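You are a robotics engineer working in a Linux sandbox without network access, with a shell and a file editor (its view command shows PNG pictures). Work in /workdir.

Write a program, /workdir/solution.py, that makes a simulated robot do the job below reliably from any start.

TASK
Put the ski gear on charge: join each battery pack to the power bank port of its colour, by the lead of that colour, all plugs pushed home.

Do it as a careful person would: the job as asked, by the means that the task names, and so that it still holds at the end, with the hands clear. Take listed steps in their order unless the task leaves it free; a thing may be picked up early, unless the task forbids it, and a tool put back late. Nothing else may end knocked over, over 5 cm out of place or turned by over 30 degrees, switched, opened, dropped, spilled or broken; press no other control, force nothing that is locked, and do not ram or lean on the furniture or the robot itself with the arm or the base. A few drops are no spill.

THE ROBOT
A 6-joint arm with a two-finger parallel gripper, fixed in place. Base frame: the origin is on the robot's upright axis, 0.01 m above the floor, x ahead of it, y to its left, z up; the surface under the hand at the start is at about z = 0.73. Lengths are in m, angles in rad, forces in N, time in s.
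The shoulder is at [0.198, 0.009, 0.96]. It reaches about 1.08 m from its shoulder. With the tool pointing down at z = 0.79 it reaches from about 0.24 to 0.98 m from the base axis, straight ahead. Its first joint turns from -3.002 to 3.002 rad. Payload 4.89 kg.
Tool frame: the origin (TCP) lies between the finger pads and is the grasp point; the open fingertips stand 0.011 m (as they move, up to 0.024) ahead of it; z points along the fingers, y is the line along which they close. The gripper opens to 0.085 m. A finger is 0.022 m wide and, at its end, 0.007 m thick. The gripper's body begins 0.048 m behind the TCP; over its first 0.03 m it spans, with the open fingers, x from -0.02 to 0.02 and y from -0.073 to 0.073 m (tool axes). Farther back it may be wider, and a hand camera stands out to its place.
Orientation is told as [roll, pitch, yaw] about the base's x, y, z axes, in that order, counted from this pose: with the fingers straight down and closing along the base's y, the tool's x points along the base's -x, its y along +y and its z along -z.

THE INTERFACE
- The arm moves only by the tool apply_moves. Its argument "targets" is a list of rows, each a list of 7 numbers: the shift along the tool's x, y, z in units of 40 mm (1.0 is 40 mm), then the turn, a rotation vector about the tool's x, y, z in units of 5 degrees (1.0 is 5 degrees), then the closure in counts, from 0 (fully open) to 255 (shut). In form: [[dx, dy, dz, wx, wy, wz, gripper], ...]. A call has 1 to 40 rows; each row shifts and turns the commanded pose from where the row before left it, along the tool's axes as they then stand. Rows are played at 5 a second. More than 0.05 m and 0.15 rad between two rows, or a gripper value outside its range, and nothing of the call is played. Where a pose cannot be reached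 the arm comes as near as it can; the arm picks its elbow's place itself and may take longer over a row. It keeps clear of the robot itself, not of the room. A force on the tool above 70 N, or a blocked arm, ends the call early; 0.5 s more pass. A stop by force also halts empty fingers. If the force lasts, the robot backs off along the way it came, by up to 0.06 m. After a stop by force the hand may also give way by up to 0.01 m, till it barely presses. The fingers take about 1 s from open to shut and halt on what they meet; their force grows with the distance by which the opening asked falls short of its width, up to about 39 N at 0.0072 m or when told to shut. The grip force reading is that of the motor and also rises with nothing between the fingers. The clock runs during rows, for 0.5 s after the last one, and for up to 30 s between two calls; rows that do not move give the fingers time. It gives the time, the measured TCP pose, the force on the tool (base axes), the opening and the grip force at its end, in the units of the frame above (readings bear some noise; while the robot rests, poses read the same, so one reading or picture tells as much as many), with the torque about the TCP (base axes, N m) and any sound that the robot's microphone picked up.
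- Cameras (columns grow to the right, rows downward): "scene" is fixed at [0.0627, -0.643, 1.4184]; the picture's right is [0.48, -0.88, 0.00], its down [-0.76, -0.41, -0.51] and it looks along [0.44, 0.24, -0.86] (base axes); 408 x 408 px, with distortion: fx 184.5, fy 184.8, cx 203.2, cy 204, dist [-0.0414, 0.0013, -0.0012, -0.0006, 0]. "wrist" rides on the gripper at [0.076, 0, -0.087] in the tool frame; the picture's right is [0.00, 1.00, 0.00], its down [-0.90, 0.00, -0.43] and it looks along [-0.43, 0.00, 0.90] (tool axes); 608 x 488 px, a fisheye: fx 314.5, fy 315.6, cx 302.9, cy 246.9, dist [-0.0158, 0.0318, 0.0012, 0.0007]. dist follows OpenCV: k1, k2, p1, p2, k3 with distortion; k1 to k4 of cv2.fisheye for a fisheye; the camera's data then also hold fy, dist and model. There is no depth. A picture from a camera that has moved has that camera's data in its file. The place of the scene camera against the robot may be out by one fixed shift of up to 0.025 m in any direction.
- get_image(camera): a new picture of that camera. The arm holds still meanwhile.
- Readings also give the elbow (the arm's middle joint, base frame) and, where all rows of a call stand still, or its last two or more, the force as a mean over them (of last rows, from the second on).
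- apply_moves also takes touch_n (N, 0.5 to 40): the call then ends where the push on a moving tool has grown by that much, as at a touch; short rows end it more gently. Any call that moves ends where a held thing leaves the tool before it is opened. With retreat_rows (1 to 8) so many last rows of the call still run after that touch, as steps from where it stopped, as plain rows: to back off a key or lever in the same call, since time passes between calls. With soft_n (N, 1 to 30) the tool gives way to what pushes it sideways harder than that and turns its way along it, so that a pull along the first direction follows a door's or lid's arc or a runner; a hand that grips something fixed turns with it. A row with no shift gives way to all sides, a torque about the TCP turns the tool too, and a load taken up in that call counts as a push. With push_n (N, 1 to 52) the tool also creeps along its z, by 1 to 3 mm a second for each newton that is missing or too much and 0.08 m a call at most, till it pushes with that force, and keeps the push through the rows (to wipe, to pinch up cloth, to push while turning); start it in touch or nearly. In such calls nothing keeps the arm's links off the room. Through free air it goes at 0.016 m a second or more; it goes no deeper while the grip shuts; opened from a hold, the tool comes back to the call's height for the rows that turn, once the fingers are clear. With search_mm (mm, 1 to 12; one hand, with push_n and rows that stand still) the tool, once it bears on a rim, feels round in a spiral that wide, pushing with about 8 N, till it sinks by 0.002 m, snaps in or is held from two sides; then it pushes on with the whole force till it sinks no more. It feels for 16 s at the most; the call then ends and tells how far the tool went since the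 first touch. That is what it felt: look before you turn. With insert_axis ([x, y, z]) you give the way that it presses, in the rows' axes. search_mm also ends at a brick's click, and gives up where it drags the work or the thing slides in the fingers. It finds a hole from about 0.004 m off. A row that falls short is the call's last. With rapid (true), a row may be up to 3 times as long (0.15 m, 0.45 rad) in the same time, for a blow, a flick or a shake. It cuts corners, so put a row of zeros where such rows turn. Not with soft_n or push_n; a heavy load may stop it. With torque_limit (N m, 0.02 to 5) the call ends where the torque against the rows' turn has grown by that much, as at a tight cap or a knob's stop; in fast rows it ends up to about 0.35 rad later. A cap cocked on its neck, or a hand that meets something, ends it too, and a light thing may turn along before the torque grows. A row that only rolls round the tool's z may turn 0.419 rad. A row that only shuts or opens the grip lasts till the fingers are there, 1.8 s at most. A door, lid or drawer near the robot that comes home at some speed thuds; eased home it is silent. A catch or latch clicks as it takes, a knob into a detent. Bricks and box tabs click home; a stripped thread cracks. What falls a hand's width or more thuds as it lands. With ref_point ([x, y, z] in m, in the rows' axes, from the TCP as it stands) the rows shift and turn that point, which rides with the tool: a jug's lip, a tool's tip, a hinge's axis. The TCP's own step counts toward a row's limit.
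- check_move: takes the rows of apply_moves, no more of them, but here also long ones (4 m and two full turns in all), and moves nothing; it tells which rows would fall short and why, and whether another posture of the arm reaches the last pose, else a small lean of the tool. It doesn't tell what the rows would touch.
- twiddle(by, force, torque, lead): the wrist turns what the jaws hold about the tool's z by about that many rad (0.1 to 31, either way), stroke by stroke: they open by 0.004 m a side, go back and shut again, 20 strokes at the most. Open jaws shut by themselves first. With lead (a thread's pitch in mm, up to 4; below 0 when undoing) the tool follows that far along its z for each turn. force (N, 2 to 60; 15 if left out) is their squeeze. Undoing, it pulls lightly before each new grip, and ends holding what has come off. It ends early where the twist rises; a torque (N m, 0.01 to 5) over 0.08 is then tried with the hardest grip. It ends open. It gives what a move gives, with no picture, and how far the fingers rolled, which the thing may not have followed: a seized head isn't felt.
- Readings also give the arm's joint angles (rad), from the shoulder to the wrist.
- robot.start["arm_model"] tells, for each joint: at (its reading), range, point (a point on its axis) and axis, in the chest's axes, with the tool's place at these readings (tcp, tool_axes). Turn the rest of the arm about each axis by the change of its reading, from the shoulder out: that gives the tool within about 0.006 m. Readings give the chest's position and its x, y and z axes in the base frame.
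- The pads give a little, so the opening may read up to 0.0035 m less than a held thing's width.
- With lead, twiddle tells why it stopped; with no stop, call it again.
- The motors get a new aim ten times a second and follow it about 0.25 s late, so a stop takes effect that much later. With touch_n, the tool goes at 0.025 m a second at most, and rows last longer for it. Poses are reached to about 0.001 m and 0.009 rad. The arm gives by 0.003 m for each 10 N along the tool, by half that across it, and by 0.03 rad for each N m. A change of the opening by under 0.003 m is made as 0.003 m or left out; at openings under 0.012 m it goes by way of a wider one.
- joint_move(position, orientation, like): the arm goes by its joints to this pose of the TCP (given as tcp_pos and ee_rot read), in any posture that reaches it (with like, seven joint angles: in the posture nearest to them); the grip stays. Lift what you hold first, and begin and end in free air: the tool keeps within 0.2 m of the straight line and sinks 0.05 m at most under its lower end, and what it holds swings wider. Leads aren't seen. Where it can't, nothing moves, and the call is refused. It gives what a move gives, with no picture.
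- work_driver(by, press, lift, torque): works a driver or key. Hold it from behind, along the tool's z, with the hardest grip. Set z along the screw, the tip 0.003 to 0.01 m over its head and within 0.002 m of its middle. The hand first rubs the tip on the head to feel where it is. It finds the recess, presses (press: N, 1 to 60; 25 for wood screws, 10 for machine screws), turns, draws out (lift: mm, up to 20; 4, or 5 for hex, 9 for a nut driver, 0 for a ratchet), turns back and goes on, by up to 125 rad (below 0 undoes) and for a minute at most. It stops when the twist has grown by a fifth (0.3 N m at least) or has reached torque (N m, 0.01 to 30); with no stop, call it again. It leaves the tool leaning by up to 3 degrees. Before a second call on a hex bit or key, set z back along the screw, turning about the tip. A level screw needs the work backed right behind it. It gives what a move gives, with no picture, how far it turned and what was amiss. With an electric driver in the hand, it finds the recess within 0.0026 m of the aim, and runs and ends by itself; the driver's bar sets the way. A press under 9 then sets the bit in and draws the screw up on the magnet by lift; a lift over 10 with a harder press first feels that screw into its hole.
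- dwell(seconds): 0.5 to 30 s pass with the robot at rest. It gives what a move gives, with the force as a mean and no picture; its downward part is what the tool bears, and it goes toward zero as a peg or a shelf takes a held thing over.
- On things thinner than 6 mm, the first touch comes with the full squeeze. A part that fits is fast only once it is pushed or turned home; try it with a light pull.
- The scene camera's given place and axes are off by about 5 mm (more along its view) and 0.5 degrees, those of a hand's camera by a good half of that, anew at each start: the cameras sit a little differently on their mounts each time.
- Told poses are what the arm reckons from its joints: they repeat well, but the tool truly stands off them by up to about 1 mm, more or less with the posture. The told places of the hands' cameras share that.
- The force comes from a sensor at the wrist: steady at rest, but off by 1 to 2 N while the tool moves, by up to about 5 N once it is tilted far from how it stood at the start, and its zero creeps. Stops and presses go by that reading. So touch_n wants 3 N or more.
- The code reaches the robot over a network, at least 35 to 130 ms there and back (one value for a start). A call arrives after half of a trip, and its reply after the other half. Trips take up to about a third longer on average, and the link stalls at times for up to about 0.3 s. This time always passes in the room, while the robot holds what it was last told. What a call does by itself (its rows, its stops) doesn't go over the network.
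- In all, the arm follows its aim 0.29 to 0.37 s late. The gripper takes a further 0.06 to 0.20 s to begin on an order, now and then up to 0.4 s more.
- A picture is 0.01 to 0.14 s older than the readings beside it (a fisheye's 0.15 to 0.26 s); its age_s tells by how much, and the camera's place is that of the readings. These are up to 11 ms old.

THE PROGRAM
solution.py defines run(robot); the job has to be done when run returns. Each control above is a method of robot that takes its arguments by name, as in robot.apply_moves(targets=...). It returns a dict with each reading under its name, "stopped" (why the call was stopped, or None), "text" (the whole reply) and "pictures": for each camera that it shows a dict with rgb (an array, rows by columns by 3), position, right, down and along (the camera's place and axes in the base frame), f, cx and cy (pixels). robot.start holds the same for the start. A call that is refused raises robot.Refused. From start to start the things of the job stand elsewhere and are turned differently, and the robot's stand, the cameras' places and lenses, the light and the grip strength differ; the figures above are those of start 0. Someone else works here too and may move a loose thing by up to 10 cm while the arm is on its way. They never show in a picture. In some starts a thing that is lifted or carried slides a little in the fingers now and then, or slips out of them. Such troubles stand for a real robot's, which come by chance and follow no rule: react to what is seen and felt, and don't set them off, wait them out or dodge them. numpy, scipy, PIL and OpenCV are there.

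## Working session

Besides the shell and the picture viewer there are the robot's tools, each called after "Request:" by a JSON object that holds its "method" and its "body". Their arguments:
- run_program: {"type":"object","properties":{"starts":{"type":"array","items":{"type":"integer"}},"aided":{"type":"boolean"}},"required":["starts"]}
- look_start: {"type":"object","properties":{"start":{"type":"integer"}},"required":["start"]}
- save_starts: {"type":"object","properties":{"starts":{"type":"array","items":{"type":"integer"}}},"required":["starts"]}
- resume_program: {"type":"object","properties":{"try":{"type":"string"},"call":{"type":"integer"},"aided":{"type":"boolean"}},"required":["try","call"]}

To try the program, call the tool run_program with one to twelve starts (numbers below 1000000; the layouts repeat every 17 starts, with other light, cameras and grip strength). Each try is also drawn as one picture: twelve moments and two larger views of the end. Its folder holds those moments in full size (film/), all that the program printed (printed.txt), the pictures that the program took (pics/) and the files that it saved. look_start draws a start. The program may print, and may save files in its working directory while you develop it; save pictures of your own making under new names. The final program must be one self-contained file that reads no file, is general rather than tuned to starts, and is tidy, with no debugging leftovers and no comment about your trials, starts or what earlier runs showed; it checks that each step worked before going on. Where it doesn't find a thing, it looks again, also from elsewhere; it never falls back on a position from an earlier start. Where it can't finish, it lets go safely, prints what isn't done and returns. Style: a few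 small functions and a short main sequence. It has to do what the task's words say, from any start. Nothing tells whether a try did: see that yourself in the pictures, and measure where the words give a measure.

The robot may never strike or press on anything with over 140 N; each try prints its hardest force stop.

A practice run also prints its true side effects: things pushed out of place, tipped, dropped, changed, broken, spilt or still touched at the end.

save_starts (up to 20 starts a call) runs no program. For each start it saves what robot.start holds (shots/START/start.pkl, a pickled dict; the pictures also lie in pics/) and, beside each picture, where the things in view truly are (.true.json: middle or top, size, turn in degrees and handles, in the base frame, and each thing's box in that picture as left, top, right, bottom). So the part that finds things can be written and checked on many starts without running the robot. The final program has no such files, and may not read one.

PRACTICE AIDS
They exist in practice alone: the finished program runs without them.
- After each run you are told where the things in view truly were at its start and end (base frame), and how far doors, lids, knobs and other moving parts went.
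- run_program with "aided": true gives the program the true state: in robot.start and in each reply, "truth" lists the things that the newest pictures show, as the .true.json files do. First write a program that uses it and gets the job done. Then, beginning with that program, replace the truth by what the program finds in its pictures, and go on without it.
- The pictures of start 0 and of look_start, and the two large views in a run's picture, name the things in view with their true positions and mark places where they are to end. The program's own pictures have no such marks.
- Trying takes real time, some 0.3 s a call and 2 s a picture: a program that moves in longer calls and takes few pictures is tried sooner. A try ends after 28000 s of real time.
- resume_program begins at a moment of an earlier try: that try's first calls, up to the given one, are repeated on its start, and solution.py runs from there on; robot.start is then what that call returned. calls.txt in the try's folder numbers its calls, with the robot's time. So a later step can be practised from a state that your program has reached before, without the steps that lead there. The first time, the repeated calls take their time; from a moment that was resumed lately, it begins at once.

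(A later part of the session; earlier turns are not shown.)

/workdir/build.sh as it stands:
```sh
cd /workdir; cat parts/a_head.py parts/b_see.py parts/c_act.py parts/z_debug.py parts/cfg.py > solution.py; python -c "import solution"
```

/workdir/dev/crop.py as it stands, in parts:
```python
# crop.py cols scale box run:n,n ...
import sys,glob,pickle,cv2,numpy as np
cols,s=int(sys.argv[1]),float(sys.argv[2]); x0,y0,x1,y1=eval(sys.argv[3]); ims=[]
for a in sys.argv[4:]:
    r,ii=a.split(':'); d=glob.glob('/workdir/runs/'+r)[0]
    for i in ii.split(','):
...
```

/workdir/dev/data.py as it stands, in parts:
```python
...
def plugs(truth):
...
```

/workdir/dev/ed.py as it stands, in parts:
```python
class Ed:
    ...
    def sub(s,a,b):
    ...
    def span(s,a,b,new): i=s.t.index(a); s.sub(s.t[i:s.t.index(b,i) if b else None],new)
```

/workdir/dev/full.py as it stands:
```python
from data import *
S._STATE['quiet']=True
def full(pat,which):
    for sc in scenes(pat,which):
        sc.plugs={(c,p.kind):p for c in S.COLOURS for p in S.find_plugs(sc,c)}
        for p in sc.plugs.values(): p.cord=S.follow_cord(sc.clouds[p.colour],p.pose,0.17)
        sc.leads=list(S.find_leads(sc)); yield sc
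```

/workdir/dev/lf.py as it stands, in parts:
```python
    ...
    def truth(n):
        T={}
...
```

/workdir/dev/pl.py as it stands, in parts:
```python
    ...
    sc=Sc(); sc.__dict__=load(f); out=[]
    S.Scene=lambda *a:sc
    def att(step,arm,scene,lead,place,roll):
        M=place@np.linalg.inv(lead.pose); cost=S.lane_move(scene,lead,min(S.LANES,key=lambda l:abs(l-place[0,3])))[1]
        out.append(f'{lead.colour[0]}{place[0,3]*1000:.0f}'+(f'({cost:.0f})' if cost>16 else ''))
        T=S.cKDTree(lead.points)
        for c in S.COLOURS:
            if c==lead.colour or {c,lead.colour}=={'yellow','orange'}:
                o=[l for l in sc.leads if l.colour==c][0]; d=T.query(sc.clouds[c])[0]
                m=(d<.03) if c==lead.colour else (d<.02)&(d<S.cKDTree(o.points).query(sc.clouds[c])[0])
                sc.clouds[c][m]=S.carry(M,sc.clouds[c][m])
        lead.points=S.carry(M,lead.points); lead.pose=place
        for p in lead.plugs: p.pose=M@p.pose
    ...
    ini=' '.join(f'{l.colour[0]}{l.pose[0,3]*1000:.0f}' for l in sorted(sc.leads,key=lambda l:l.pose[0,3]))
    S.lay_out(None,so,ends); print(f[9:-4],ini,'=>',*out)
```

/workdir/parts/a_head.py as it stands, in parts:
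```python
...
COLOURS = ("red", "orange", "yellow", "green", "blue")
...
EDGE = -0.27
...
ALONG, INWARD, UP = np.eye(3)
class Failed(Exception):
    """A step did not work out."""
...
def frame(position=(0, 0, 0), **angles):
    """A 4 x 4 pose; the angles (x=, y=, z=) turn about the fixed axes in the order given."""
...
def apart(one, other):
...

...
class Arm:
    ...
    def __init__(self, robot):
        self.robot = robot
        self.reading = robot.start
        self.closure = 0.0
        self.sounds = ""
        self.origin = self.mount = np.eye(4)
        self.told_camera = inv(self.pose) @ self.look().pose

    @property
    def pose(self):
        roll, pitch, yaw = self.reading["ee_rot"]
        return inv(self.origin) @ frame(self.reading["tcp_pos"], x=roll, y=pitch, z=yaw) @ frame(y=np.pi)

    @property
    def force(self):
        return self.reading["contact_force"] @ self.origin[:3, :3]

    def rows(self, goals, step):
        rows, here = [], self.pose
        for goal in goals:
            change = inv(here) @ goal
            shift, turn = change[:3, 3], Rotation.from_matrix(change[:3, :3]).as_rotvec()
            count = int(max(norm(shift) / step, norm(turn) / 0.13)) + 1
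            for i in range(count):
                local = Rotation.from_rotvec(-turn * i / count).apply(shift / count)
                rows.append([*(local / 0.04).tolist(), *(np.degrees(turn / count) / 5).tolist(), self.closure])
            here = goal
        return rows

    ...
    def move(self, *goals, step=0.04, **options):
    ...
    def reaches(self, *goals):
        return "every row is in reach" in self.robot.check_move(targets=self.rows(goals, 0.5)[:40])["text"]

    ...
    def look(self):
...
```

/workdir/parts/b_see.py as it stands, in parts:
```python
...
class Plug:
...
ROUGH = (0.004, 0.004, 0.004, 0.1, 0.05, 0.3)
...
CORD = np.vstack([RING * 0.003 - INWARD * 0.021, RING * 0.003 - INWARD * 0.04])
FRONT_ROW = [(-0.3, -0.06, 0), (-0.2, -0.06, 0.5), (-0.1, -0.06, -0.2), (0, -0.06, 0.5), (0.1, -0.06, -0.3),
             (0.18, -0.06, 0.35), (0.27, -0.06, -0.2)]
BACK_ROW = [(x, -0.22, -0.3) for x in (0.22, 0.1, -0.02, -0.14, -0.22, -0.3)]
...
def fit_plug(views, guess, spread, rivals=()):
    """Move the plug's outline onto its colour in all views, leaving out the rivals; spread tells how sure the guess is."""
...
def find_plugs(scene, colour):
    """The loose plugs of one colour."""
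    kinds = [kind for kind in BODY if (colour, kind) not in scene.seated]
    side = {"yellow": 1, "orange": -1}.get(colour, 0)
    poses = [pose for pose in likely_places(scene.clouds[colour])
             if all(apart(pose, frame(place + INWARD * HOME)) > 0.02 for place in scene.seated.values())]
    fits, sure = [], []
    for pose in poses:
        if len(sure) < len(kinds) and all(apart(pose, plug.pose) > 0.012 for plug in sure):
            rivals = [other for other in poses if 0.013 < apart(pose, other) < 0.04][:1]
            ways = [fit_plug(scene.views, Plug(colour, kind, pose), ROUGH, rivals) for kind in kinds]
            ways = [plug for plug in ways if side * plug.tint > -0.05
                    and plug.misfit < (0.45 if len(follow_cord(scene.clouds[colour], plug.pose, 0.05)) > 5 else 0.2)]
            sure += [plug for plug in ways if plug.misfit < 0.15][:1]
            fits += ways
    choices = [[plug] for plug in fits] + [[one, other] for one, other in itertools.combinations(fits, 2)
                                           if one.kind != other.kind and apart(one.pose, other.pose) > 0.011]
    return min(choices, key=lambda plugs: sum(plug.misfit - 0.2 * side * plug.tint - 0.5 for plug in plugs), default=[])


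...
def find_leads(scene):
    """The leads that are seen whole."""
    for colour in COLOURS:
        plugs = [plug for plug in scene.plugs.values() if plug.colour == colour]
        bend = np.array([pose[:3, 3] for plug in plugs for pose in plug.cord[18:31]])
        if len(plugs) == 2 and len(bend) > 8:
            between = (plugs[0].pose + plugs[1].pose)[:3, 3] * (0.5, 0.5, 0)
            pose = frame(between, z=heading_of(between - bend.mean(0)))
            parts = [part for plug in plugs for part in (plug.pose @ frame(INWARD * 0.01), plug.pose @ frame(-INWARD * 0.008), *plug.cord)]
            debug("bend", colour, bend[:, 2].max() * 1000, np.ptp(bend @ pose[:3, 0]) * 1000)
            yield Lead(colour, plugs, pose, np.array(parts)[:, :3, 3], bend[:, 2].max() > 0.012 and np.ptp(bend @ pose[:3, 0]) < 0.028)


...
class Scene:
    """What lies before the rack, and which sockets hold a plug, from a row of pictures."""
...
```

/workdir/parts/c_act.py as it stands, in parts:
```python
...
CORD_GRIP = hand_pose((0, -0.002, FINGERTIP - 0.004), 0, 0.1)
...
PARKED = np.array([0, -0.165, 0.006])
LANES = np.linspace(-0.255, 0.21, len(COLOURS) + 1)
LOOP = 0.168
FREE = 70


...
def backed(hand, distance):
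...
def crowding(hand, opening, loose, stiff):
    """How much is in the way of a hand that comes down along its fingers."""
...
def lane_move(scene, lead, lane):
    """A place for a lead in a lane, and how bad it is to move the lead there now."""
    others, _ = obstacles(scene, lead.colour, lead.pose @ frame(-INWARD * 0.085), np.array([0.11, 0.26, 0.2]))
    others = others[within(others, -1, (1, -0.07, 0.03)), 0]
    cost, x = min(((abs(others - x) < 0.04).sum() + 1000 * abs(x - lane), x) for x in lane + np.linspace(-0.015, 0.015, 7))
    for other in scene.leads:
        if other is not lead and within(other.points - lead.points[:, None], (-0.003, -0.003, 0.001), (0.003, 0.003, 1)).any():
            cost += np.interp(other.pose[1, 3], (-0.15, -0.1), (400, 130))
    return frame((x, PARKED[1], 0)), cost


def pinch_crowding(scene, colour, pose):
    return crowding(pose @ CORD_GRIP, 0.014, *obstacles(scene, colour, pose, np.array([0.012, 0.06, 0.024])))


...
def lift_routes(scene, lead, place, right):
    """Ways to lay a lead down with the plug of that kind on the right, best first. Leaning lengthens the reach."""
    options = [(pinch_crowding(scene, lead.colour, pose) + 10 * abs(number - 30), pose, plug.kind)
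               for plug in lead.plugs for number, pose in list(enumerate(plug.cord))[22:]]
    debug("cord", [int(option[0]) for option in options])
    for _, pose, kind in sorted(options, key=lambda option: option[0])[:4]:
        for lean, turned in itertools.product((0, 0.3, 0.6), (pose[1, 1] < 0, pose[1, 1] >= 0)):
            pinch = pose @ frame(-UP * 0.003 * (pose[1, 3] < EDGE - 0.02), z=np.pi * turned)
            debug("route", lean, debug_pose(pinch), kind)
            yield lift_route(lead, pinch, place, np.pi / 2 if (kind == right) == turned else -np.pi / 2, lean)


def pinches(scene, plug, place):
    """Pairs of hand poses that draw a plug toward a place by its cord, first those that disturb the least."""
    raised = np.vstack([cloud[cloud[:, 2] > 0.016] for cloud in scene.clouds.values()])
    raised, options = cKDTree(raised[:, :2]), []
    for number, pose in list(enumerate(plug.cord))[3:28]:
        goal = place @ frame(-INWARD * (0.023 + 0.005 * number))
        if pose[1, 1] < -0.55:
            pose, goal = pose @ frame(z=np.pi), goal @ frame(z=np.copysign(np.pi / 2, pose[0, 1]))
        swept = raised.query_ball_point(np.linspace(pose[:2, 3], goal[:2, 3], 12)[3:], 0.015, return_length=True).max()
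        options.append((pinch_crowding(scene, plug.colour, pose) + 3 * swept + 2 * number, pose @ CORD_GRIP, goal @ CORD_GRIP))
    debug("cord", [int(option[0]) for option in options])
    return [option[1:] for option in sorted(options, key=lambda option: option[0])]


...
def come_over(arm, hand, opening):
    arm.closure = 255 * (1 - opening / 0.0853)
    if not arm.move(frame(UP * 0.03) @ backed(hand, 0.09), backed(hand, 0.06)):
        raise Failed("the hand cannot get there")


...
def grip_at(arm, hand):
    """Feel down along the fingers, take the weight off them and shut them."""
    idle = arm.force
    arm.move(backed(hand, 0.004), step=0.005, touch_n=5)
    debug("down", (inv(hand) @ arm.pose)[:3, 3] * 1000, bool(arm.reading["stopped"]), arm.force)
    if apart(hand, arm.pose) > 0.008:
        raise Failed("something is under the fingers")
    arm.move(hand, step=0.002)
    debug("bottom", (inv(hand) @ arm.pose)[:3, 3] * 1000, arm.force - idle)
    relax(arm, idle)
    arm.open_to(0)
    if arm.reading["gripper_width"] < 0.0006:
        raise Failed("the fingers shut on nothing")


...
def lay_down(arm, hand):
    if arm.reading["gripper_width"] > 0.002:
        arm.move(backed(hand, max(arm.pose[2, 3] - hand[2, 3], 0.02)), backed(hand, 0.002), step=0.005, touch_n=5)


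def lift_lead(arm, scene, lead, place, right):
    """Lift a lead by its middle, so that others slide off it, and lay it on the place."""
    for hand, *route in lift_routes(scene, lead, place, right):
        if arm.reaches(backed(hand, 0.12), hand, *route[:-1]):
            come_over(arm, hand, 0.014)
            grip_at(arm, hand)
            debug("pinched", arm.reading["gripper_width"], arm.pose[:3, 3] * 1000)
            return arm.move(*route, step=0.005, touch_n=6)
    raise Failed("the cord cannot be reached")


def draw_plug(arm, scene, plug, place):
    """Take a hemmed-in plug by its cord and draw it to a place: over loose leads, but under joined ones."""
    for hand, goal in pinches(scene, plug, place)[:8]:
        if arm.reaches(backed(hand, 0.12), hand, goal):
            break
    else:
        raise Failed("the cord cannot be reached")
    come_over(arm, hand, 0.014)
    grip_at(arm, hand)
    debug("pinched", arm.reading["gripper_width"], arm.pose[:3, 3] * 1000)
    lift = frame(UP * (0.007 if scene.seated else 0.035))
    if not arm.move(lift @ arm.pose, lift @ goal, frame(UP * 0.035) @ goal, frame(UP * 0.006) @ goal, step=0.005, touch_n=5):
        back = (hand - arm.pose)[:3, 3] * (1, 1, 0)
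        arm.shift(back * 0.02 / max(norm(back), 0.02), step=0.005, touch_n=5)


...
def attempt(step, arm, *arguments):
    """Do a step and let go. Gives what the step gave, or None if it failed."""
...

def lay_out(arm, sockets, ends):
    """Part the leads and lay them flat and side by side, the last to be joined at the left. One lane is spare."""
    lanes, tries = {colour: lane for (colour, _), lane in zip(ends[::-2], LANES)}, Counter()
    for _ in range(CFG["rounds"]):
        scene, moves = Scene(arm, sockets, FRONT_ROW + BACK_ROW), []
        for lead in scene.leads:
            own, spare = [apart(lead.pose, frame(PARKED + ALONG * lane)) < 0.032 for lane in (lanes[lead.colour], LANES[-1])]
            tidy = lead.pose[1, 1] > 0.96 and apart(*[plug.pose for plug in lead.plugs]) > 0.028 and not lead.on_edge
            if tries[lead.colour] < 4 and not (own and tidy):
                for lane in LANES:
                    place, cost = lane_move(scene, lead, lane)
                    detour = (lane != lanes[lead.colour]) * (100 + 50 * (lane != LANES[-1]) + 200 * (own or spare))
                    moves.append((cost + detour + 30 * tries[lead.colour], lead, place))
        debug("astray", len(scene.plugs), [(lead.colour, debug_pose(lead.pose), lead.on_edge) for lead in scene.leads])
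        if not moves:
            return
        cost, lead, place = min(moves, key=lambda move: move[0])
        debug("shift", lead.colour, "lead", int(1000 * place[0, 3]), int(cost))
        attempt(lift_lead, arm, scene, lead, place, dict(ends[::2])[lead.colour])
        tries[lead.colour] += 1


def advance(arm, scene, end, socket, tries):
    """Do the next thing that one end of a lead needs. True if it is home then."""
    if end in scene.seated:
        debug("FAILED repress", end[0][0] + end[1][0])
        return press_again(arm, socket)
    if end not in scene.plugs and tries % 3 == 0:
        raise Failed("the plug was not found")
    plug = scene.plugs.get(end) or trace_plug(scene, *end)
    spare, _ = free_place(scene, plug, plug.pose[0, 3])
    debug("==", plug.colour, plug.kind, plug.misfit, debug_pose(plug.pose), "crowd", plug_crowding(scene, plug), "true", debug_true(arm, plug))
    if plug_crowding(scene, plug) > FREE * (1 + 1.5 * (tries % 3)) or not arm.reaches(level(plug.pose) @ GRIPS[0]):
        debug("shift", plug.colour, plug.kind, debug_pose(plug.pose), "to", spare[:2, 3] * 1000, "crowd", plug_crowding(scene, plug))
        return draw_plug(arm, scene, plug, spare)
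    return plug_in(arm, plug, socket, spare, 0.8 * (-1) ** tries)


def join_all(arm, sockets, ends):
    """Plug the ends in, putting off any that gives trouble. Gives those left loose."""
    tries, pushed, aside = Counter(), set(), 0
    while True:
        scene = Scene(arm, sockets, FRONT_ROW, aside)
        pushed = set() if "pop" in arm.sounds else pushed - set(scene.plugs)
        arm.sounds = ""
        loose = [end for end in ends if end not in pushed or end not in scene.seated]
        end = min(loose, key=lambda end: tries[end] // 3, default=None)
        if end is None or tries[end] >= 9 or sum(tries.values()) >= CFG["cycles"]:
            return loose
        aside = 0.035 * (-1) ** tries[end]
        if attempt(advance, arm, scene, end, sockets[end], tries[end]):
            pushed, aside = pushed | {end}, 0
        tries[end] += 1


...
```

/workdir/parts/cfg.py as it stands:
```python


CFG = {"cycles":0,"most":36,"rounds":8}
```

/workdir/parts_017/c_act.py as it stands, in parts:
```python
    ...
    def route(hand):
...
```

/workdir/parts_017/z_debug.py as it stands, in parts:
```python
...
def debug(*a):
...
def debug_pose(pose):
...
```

View /workdir/dev/a.png

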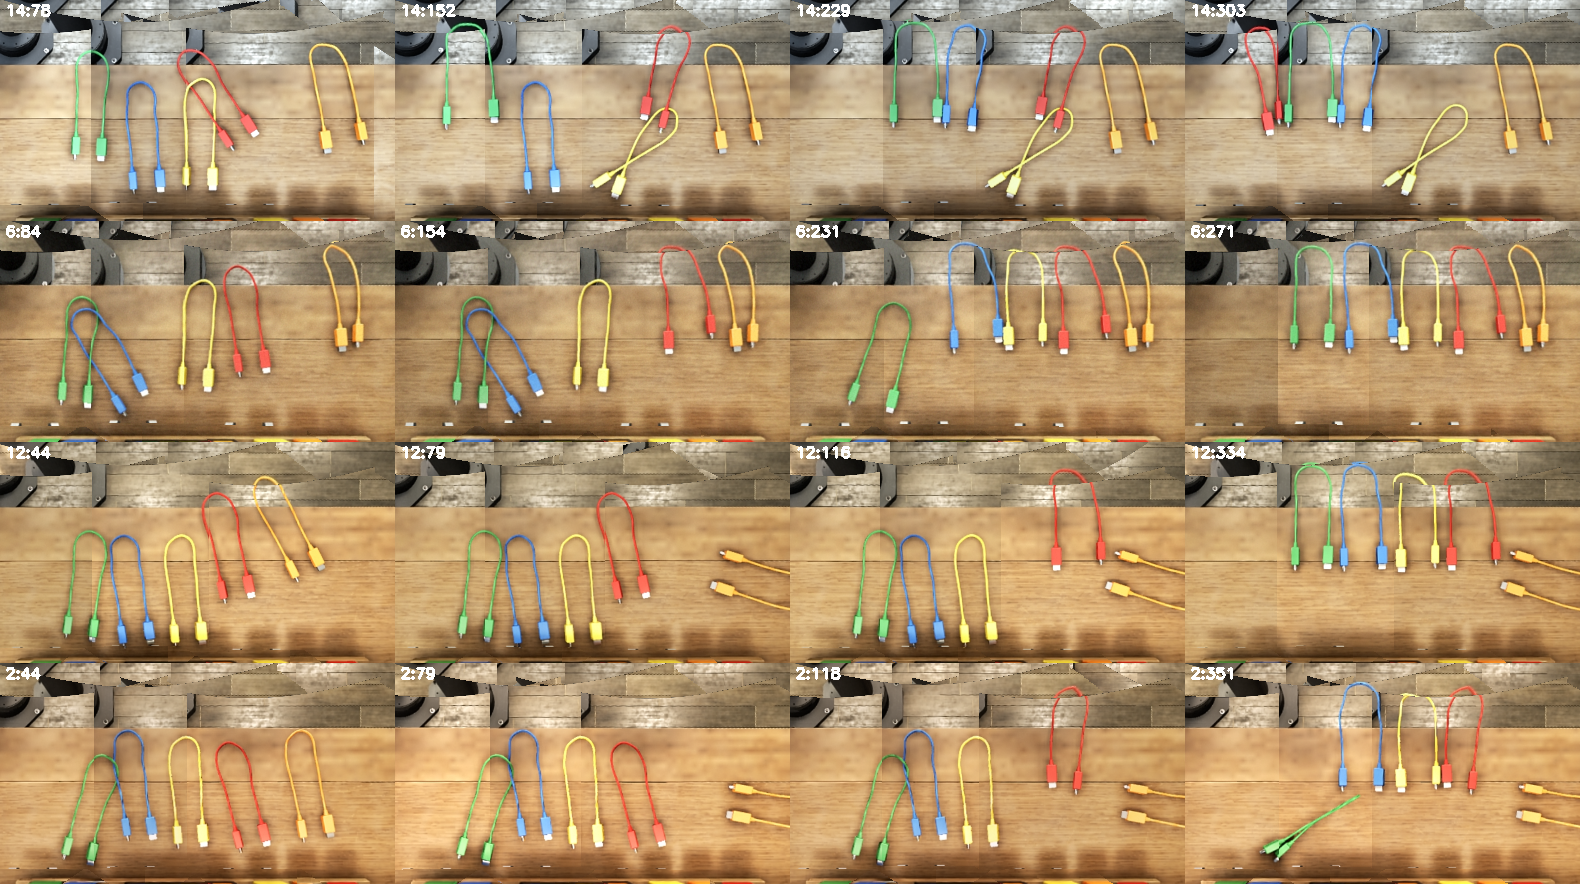

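```bash
cd /workdir/dev && for s in 12 2; do sed -n '/^\[44\] shift/,/^\[55\]/p' ../runs/020_start$s/log.txt | grep -vE 'cord|down|bottom' | cut -c1-250; done; grep -h -A14 '^\[229\] shift' ../runs/020_start14/log.txt | grep -E 'route|cord|bottom'| cut -c1-200;  grep -h -A14 -E '^\[(84|117)\] shift' ../runs/020_start6/log.txt | grep -E 'route|pinched|bottom'| cut -c1-200; grep -h pinched ../runs/020*/log.txt | awk '{printf "%s ", $3}'
```

```text
[44] shift orange lead -255 0
[44] route 0 [-115.6 -307.5 -3.7][ 0. 0. -44.] round
[45] |check would fall short: row 27, 28, 29, 30, 31 (row 27: joint 3 at its end (1 is at the shoulder); short by 0.007 m and 0.122 rad; another posture
[45] route 0 [-115.6 -307.5 -3.7][ 0. 0. 136.] round
[47] |apply_moves 24  t 64.2 [0.5703, -0.489, 0.8222] F [0.3, 0.7, 1.1] w 0.0141 0
[48] |apply_moves 15 {'touch_n': 5} t 68 [0.5744, -0.4853, 0.7661] F [0.4, 0.5, 1.0] w 0.0141 0.1
[49] |apply_moves 5  t 69.7 [0.5741, -0.4846, 0.7621] F [0.1, 0.6, 0.5] w 0.0141 0.1
[50] |apply_moves 3  t 71.4 [0.5741, -0.4846, 0.7621] F [0.5, 0.6, 0.7] w 0.0021 38.5
[50] pinched 0.0021 [-114.11 -306.31   15.78]
[51] |apply_moves 40 {'touch_n': 6} t 80.2 [0.604, -0.5508, 0.9356] F [0.0, 1.1, 0.2] w 0.0021 39.5
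[52] |apply_moves 40 {'touch_n': 6} t 88.1 [0.6815, -0.6504, 0.9753] F [-0.1, 0.4, 0.1] w 0.0021 39.2 out of reach, approached as far as the arm can: row 36 (row 36: joint 3 at its end (1 is a
[53] |apply_moves 3  t 89.6 [0.6815, -0.6503, 0.9753] F [0.0, 0.1, 0.3] w 0.0132 0
[54] |apply_moves 6  t 91.2 [0.6813, -0.6504, 0.9743] F [-0.1, 0.4, 0.1] w 0.0181 0 out of reach, approached as far as the arm can: row 1 (row 1: joint 3 at its end (1 is at 
[55] |picture wrist
[44] shift orange lead -255 0
[44] route 0 [-178.3 -251.9 4.8][ 0. 0. -60.] round
[45] |check would fall short: row 35, 36 (row 35: joint 3 at its end (1 is at the shoulder); short by 0.004 m and 0.052 rad; another posture of the arm 
[45] route 0 [-178.3 -251.9 4.8][ 0. 0. 120.] round
[47] |apply_moves 22  t 65.5 [0.5637, -0.5717, 0.832] F [-0.4, 0.1, 0.0] w 0.0135 0.1
[48] |apply_moves 15 {'touch_n': 5} t 69.2 [0.569, -0.5707, 0.7756] F [-0.3, 0.9, -0.3] w 0.0135 0.1
[49] |apply_moves 5  t 70.9 [0.5689, -0.5709, 0.7726] F [0.1, 1.0, 0.2] w 0.0135 0
[50] |apply_moves 3  t 72.7 [0.5688, -0.5709, 0.7727] F [0.6, 0.2, 0.4] w 0.0027 30.9
[50] pinched 0.0027 [-176.41 -250.34   25.31]
[51] |apply_moves 40 {'touch_n': 6} t 81.4 [0.5752, -0.6459, 0.9472] F [-0.3, 0.5, 0.1] w 0.0027 30.9
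[52] |apply_moves 40 {'touch_n': 6} t 88.6 [0.6156, -0.7037, 0.9775] F [-0.7, 0.7, -0.9] w 0.0027 30.7 out of reach, approached as far as the arm can: row 32 (row 32: joint 3 at its end (1 is a
[53] |apply_moves 3  t 90.3 [0.6156, -0.7037, 0.9776] F [-0.2, 0.8, -0.8] w 0.0127 0.1
[54] |apply_moves 7  t 91.9 [0.6179, -0.7043, 0.9754] F [-0.9, 0.1, -0.2] w 0.0189 0.1 out of reach, approached as far as the arm can: row 1 (row 1: joint 3 at its end (1 is at 
[55] |picture wrist
[229] cord [80, 70, 60, 50, 40, 30, 20, 10, 25, 80, 155, 381, 487, 513, 550, 575, 547]
[229] route 0 [-156.3 -163.2 3.5][0. 0. 1.] round
[233] bottom [-0.94  0.34 -7.14] [ 1.15 -1.71 13.7 ]
[84] route 0 [ -70. -292.3 -2.1][ 0. 0. -62.] round
[88] bottom [ 0.    0.02 -0.98] [0.45 0.46 0.4 ]
[117] route 0 [ -60.1 -288.6 1.3][ 0. 0. -39.] round
[121] bottom [-0.48 -0.54 -0.19] [-0.28 -0.14 -0.5 ]
[122] pinched 0.0019 [ -60.79 -290.29   20.43]
0.0021 0.0021 0.0023 0.0023 0.0023 0.0025 0.0028 0.0015 0.0025 0.0019 0.0012 0.0028 0.0027 0.0024 0.0027 0.0027 0.0024 0.0024 0.0019 0.0024 0.0029 0.0024 
```

```bash
cd /workdir/dev && for r in 020_start6:'44|84|117' 017_start11:'113|153|184' 020_start14:'44|115' 020_start12:'44|79' 020_start2:'44|79'; do grep -E "^\[(${r#*:})\] astray" ../runs/${r%:*}/log.txt | grep -oE "'red'[^)]*" ; done; sed -n '/^\[84\] route/,/^\[91\]/p' ../runs/020_start6/log.txt | cut -c1-150; cat > t.py <<'E'
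from full import *
for sc in full('020*t6',[84,117]):
    for k in S.BODY: print([tuple((q[:3,3]*1000).round().astype(int).tolist()) for q in sc.plugs['red',k].cord[24::2]])
E
python3 t.py; python3 crop.py 4 1.3 150,0,450,260 '020*t6:78,80,111,113'
```

```text
'red', '[-102.3 -129.3 0. ][0. 0. 9.]', np.False_
'red', '[-102.2 -129.4 0. ][0. 0. 9.]', np.False_
'red', '[-101.8 -133.6 0. ][0. 0. 9.]', np.False_
'red', 12, '[ -85.7 -122.6 0. ][0. 0. 4.]', -109
'red', 12, '[ -85.7 -122.6 0. ][0. 0. 4.]', -109
'red', 65, '[ -85.6 -127.2 0. ][0. 0. 5.]', -109
'red', '[ -78.3 -144.7 0. ][ 0. 0. 33.]', np.False_
'red', '[ -78.4 -144.8 0. ][ 0. 0. 33.]', np.False_
'red', '[ -75.8 -121.4 0. ][ 0. 0. 13.]', np.False_
'red', '[ -75.8 -121.  0. ][ 0. 0. 13.]', np.False_
'red', '[-101.9 -73.6 0. ][ 0. 0. 15.]', np.False_
'red', '[-102. -73.3 0. ][ 0. 0. 15.]', np.False_
[84] route 0 [ -70. -292.3 -2.1][ 0. 0. -62.] round
[86] |apply_moves 14  t 153.2 [0.4294, -0.4227, 0.8078] F [0.0, 0.3, 0.4] w 0.0144 0.1
[87] |apply_moves 15 {'touch_n': 5} t 156.9 [0.4249, -0.4244, 0.7521] F [-0.5, -0.3, 1.0] w 0.0144 0.4
[87] down [ 0.9  -0.27 -3.89] False [0.46 0.36 1.  ]
[88] |apply_moves 6  t 158.8 [0.4239, -0.4251, 0.7493] F [-0.5, -0.1, 0.8] w 0.0144 0.1
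[88] bottom [ 0.    0.02 -0.98] [0.45 0.46 0.4 ]
[89] |apply_moves 3  t 160.5 [0.4239, -0.4251, 0.7493] F [-0.9, 0.0, 0.7] w 0 29.4
[89] FAILED the fingers shut on nothing
[90] |apply_moves 3  t 162.4 [0.4239, -0.4251, 0.7493] F [-0.6, -0.1, 0.5] w 0.0131 0.1
[91] |apply_moves 26 {'touch_n': 6} t 168.3 [0.4293, -0.4227, 0.859] F [-0.3, 0.3, -0.1] w 0.0131 0.1
[(-104, -274, 3), (-99, -282, 2), (-91, -289, 1), (-82, -294, 0), (-72, -295, -1)]
[(-56, -267, 3), (-57, -277, 2), (-62, -286, 2), (-70, -292, 1), (-80, -295, 0)]
[(-103, -279, 2), (-98, -287, 1), (-90, -293, 1), (-81, -298, 0), (-70, -298, -1)]
[(-53, -270, 3), (-55, -280, 2), (-60, -289, 1), (-68, -295, 0), (-78, -299, -1)]
```

View /workdir/dev/a.png

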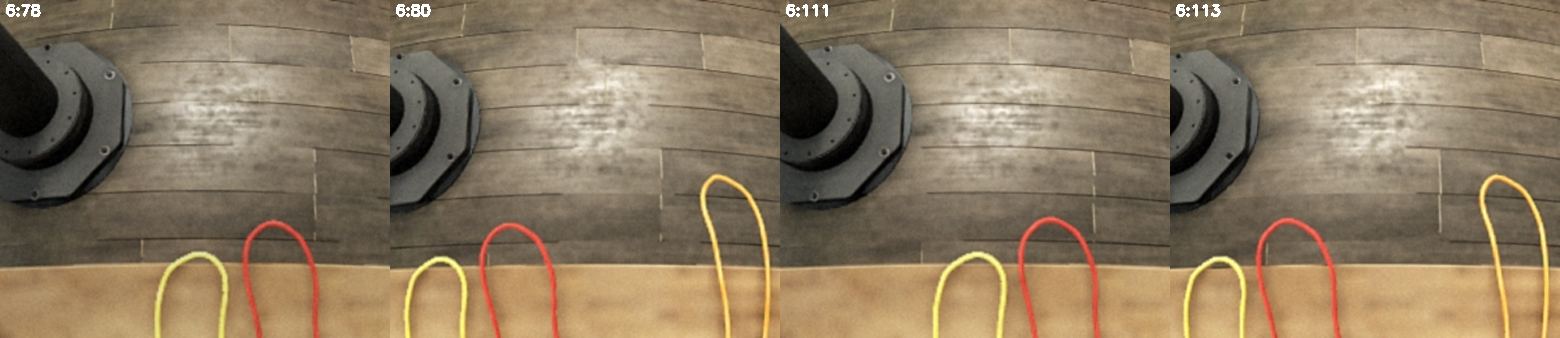

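```bash
cd /workdir/dev && cat > e.py <<'E'
from ed import Ed
a=Ed('parts/a_head.py')
a.sub('def rows(self, goals, step):','def rows(self, goals, step, angle=0.13):')
a.sub('norm(turn) / 0.13','norm(turn) / angle')
a.sub('self.rows(goals, 0.5)[:40]','self.rows(goals, 0.5, 0.5)')
c=Ed('parts/c_act.py')
c.sub('LANES = np.linspace(-0.255, 0.21, len(COLOURS) + 1)','LANES = np.linspace(0.17, -0.24, len(COLOURS))')
c.sub('FREE = 70\n','PATIENCE = (70, 175, 280, 900)\n')
c.sub('"""A place for a lead in a lane, and','"""A free place for a lead, if possible in its lane, and')
c.sub('''    cost, x = min(((abs(others - x) < 0.04).sum() + 1000 * abs(x - lane), x) for x in lane + np.linspace(-0.015, 0.015, 7))
''','''    cost, x = min(((abs(others - x) < 0.04).sum() + np.interp(abs(x - lane), (0, 0.02, 0.025, 0.5), (0, 40, 140, 240)), x)
                  for x in np.arange(-0.255, 0.21, 0.005))
''')
c.sub('''def pinch_crowding(scene, colour, pose):
    return crowding(pose @ CORD_GRIP, 0.014,''','''def pinch_crowding(scene, colour, pose, opening):
    return crowding(pose @ CORD_GRIP, opening,''')
c.sub('np.array([0.012, 0.06, 0.024])','np.array([opening - 0.002, 0.06, 0.024])')
c.sub('pinch_crowding(scene, lead.colour, pose)','pinch_crowding(scene, lead.colour, pose, 0.02)')
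c.sub('pinch_crowding(scene, plug.colour, pose)','pinch_crowding(scene, plug.colour, pose, 0.014)')
c.sub('-UP * 0.003 * (pose[1, 3] < EDGE - 0.02)','-UP * 0.004 * (pose[1, 3] < EDGE - 0.02)')
c.span('    for hand, *route in lift_routes','def draw_plug','''    for hand, *route in lift_routes(scene, lead, place, right):
        if arm.reaches(backed(hand, 0.12), hand, *route):
            break
    else:
        raise Failed("the cord cannot be reached")
    come_over(arm, hand, 0.02)
    grip_at(arm, hand)
    debug("pinched", arm.reading["gripper_width"], arm.pose[:3, 3] * 1000)
    if not arm.move(*route, step=0.005, touch_n=6) and arm.holding:
        debug("FAILED cut short")
        arm.move(*route[-4:], step=0.005, touch_n=6)


''')
c.sub('if arm.reading["gripper_width"] < 0.0006:','if not arm.holding:')
c.sub('if arm.reading["gripper_width"] > 0.002:','if arm.holding:')
a.sub('    def rows(self','''    @property
    def holding(self):
        return self.reading["gripper_width"] > 0.0006

    def rows(self''')
c.span('def lay_out','def advance','''def lay_out(arm, sockets, firsts):
    """Part the leads and lay them side by side, clear of where the joined ones will hang, each first plug on the right."""
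    lanes, tries = dict(zip(firsts, LANES)), Counter()
    for _ in range(CFG["rounds"]):
        scene, moves = Scene(arm, sockets, FRONT_ROW + BACK_ROW), []
        for lead in scene.leads:
            place, cost = lane_move(scene, lead, lanes[lead.colour])
            spread = 2 * (scene.plugs[lead.colour, firsts[lead.colour]].pose - lead.pose)[0, 3]
            tidy = lead.pose[1, 1] > 0.95 and spread > 0.028 and not lead.on_edge
            astray = min(apart(lead.pose, place), apart(lead.pose, frame(PARKED + ALONG * lanes[lead.colour]))) > 0.032
            if tries[lead.colour] < 4 and (astray or not tidy):
                moves.append((cost + 30 * tries[lead.colour], lead, place))
        debug("astray", len(scene.plugs), [(lead.colour, int(cost), debug_pose(lead.pose), int(1000 * place[0, 3])) for cost, lead, place in moves])
        if not moves:
            return
        cost, lead, place = min(moves, key=lambda move: move[0])
        debug("shift", lead.colour, "lead", int(1000 * place[0, 3]), int(cost))
        attempt(lift_lead, arm, scene, lead, place, firsts[lead.colour])
        tries[lead.colour] += 1


''')
c.sub('lay_out(arm, sockets, ends)\n','lay_out(arm, sockets, dict(ends[::2]))\n')
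c.sub('tries % 3 == 0','tries % len(PATIENCE) == 0')
c.sub('FREE * (1 + 1.5 * (tries % 3))','PATIENCE[tries % len(PATIENCE)]')
c.sub('tries[end] // 3','tries[end] // len(PATIENCE)')
c.sub('tries[end] >= 9','tries[end] >= 3 * len(PATIENCE)')
c.sub('''    if not arm.move(frame(UP * 0.03) @ backed(hand, 0.09), backed(hand, 0.06)):
''','''    if not (arm.move(frame(UP * 0.03) @ backed(hand, 0.09)) and arm.move(backed(hand, 0.06), step=0.005, touch_n=8)):
''')
b=Ed('parts/b_see.py')
b.sub('''for kind in kinds]
            ways = [plug''','''for kind in kinds]
            if "flat" in kinds and min(plug.misfit for plug in ways) > 0.12:
                ways.append(fit_plug(scene.views, Plug(colour, "flat", pose, np.pi / 2), ROUGH, rivals))
            ways = [plug''')
p=Ed('dev/pl.py')
p.sub('S.lay_out(None,so,ends)','S.lay_out(None,so,dict(ends[::2]))')
E
python3 e.py; printf '\n\nCFG = {"cycles":18,"most":36,"rounds":12}\n' > ../parts/cfg.py; sh ../build.sh; python3 pl.py; cat > t.py <<'E'
from full import *
for pat,w,col in (('017*t16',[221,256,486,588],'orange'),('017*t14',[184,219,644,727],'yellow'),('020*t2',[249],'green'),('020*t14',[152],'yellow')):
  for sc in full(pat,w):
    print(sc.name,len(sc.plugs),[(k,round(p.misfit,2),round(p.roll,1),round(1000*S.apart(p.pose,sc.truth[c,k]),1)) for (c,k),p in sc.plugs.items() if (c==col or p.roll) and (c,k) in sc.truth])
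E
python3 t.py
```

```text
017_start16:221 10 [('flat', np.float64(0.23), 0.0, np.float64(0.3)), ('round', np.float64(0.07), 0.0, np.float64(0.7))]
017_start16:256 10 [('flat', np.float64(0.35), 1.6, np.float64(1.3)), ('round', np.float64(0.11), 0.0, np.float64(2.0))]
017_start16:486 7 [('round', np.float64(0.22), 0.0, np.float64(2.1)), ('flat', np.float64(0.29), 0.0, np.float64(3.1))]
017_start16:588 5 [('flat', np.float64(0.13), 1.6, np.float64(1.3))]
017_start14:184 10 [('round', np.float64(0.07), 0.0, np.float64(0.8)), ('flat', np.float64(0.12), 1.6, np.float64(2.1))]
017_start14:219 10 [('round', np.float64(0.11), 0.0, np.float64(17.6)), ('flat', np.float64(0.22), 1.6, np.float64(18.5))]
017_start14:644 6 [('round', np.float64(0.06), 0.0, np.float64(2.7)), ('flat', np.float64(0.19), 0.0, np.float64(1.7))]
017_start14:727 5 [('flat', np.float64(0.09), 1.6, np.float64(2.6))]
020_start2:249 9 [('flat', np.float64(0.32), 0.0, np.float64(16.9))]
020_start14:152 10 [('round', np.float64(0.06), 0.0, np.float64(1.0)), ('flat', np.float64(0.16), 0.0, np.float64(1.3))]Traceback (most recent call last):
  File "/workdir/dev/pl.py", line 20, in <module>
    S.lay_out(None,so,dict(ends[::2])); print(f[9:-4],ini,'=>',*out)
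    ~~~~~~~~~^^^^^^^^^^^^^^^^^^^^^^^^^
  File "/workdir/solution.py", line 846, in lay_out
    tidy = lead.pose[1, 1] > 0.95 and spread > 0.028 and not lead.on_edge
                                                             ^^^^^^^^^^^^
AttributeError: 'Lead' object has no attribute 'on_edge'
```

```bash
cd /workdir/dev && cat > e.py <<'E'
from ed import Ed
b=Ed('parts/b_see.py')
b.sub('"""The leads that are seen whole."""','"""The loose leads whose cords can be followed to their middles."""')
b.sub('if len(plugs) == 2 and len(bend) > 8:','if len(bend) > 8:')
b.sub('between = (plugs[0].pose + plugs[1].pose)[:3, 3] * (0.5, 0.5, 0)','between = (plugs[0].pose + plugs[-1].pose)[:3, 3] * (0.5, 0.5, 0)')
c=Ed('parts/c_act.py')
c.sub('spread = 2 * (scene.plugs[lead.colour, firsts[lead.colour]].pose - lead.pose)[0, 3]','spread = 2 * (scene.plugs.get((lead.colour, firsts[lead.colour]), lead).pose - lead.pose)[0, 3]')
c.sub('''    for _ in range(CFG["rounds"]):
        scene, moves = Scene(arm, sockets, FRONT_ROW + BACK_ROW), []
''','''    for _ in range(CFG["rounds"]):
        scene, moves = Scene(arm, sockets, FRONT_ROW + BACK_ROW), []
        if len(scene.leads) < len(COLOURS):
            scene = max(scene, Scene(arm, sockets, FRONT_ROW + BACK_ROW, ASIDE), key=lambda look: len(look.leads))
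''')
c.sub('aside = 0.035 * (-1)','aside = ASIDE * (-1)')
b.sub('FRONT_ROW = [','ASIDE = 0.035\nFRONT_ROW = [')
p=Ed('dev/pl.py')
p.sub("    S.Scene=lambda","    for l in sc.leads: l.on_edge=False\n    S.Scene=lambda")
p.sub("M=place@np.linalg.inv(lead.pose);","M=place@np.diag([1 if (np.linalg.inv(lead.pose)@sc.plugs[lead.colour,roll].pose)[0,3]>0 else -1,1,1,1])@np.linalg.inv(lead.pose);")
E
python3 e.py; sh ../build.sh; python3 pl.py
```

```text
0 o-203 r-98 y-7 b76 g172 => o-240 g170 b65 r-140(135) y-35
11 o-243 r-86 y-2 g67 b108 => o-240 r-140 y-35 g180(20) b65
13 o-231 y-29 r-27 b102 g227 => o-240 b70 g165 r-140(135) y-35
14 o-190 r-78 y-14 b79 g178 => o-240 g170 b70 r-140(135) y-35
16 o-192 r-96 y-40 b82 g170 => g180(27) b65 y-20(30) o-240(320) r-140
3 o-210 r-126 y-24 b73 g192 => o-240 r-140 y-35 b65 g180(89)
4 o-253 r-119 y-26 b94 g209 => o-240 y-35 b65 r-140 g135(164)
5 o-240 r-107 y7 b73 g162 => o-240 y-35 r-140 b65(169) g170
6 o-189 r-102 y-6 b108 g202 => o-240 r-140 y-35 b65(135) g170
```

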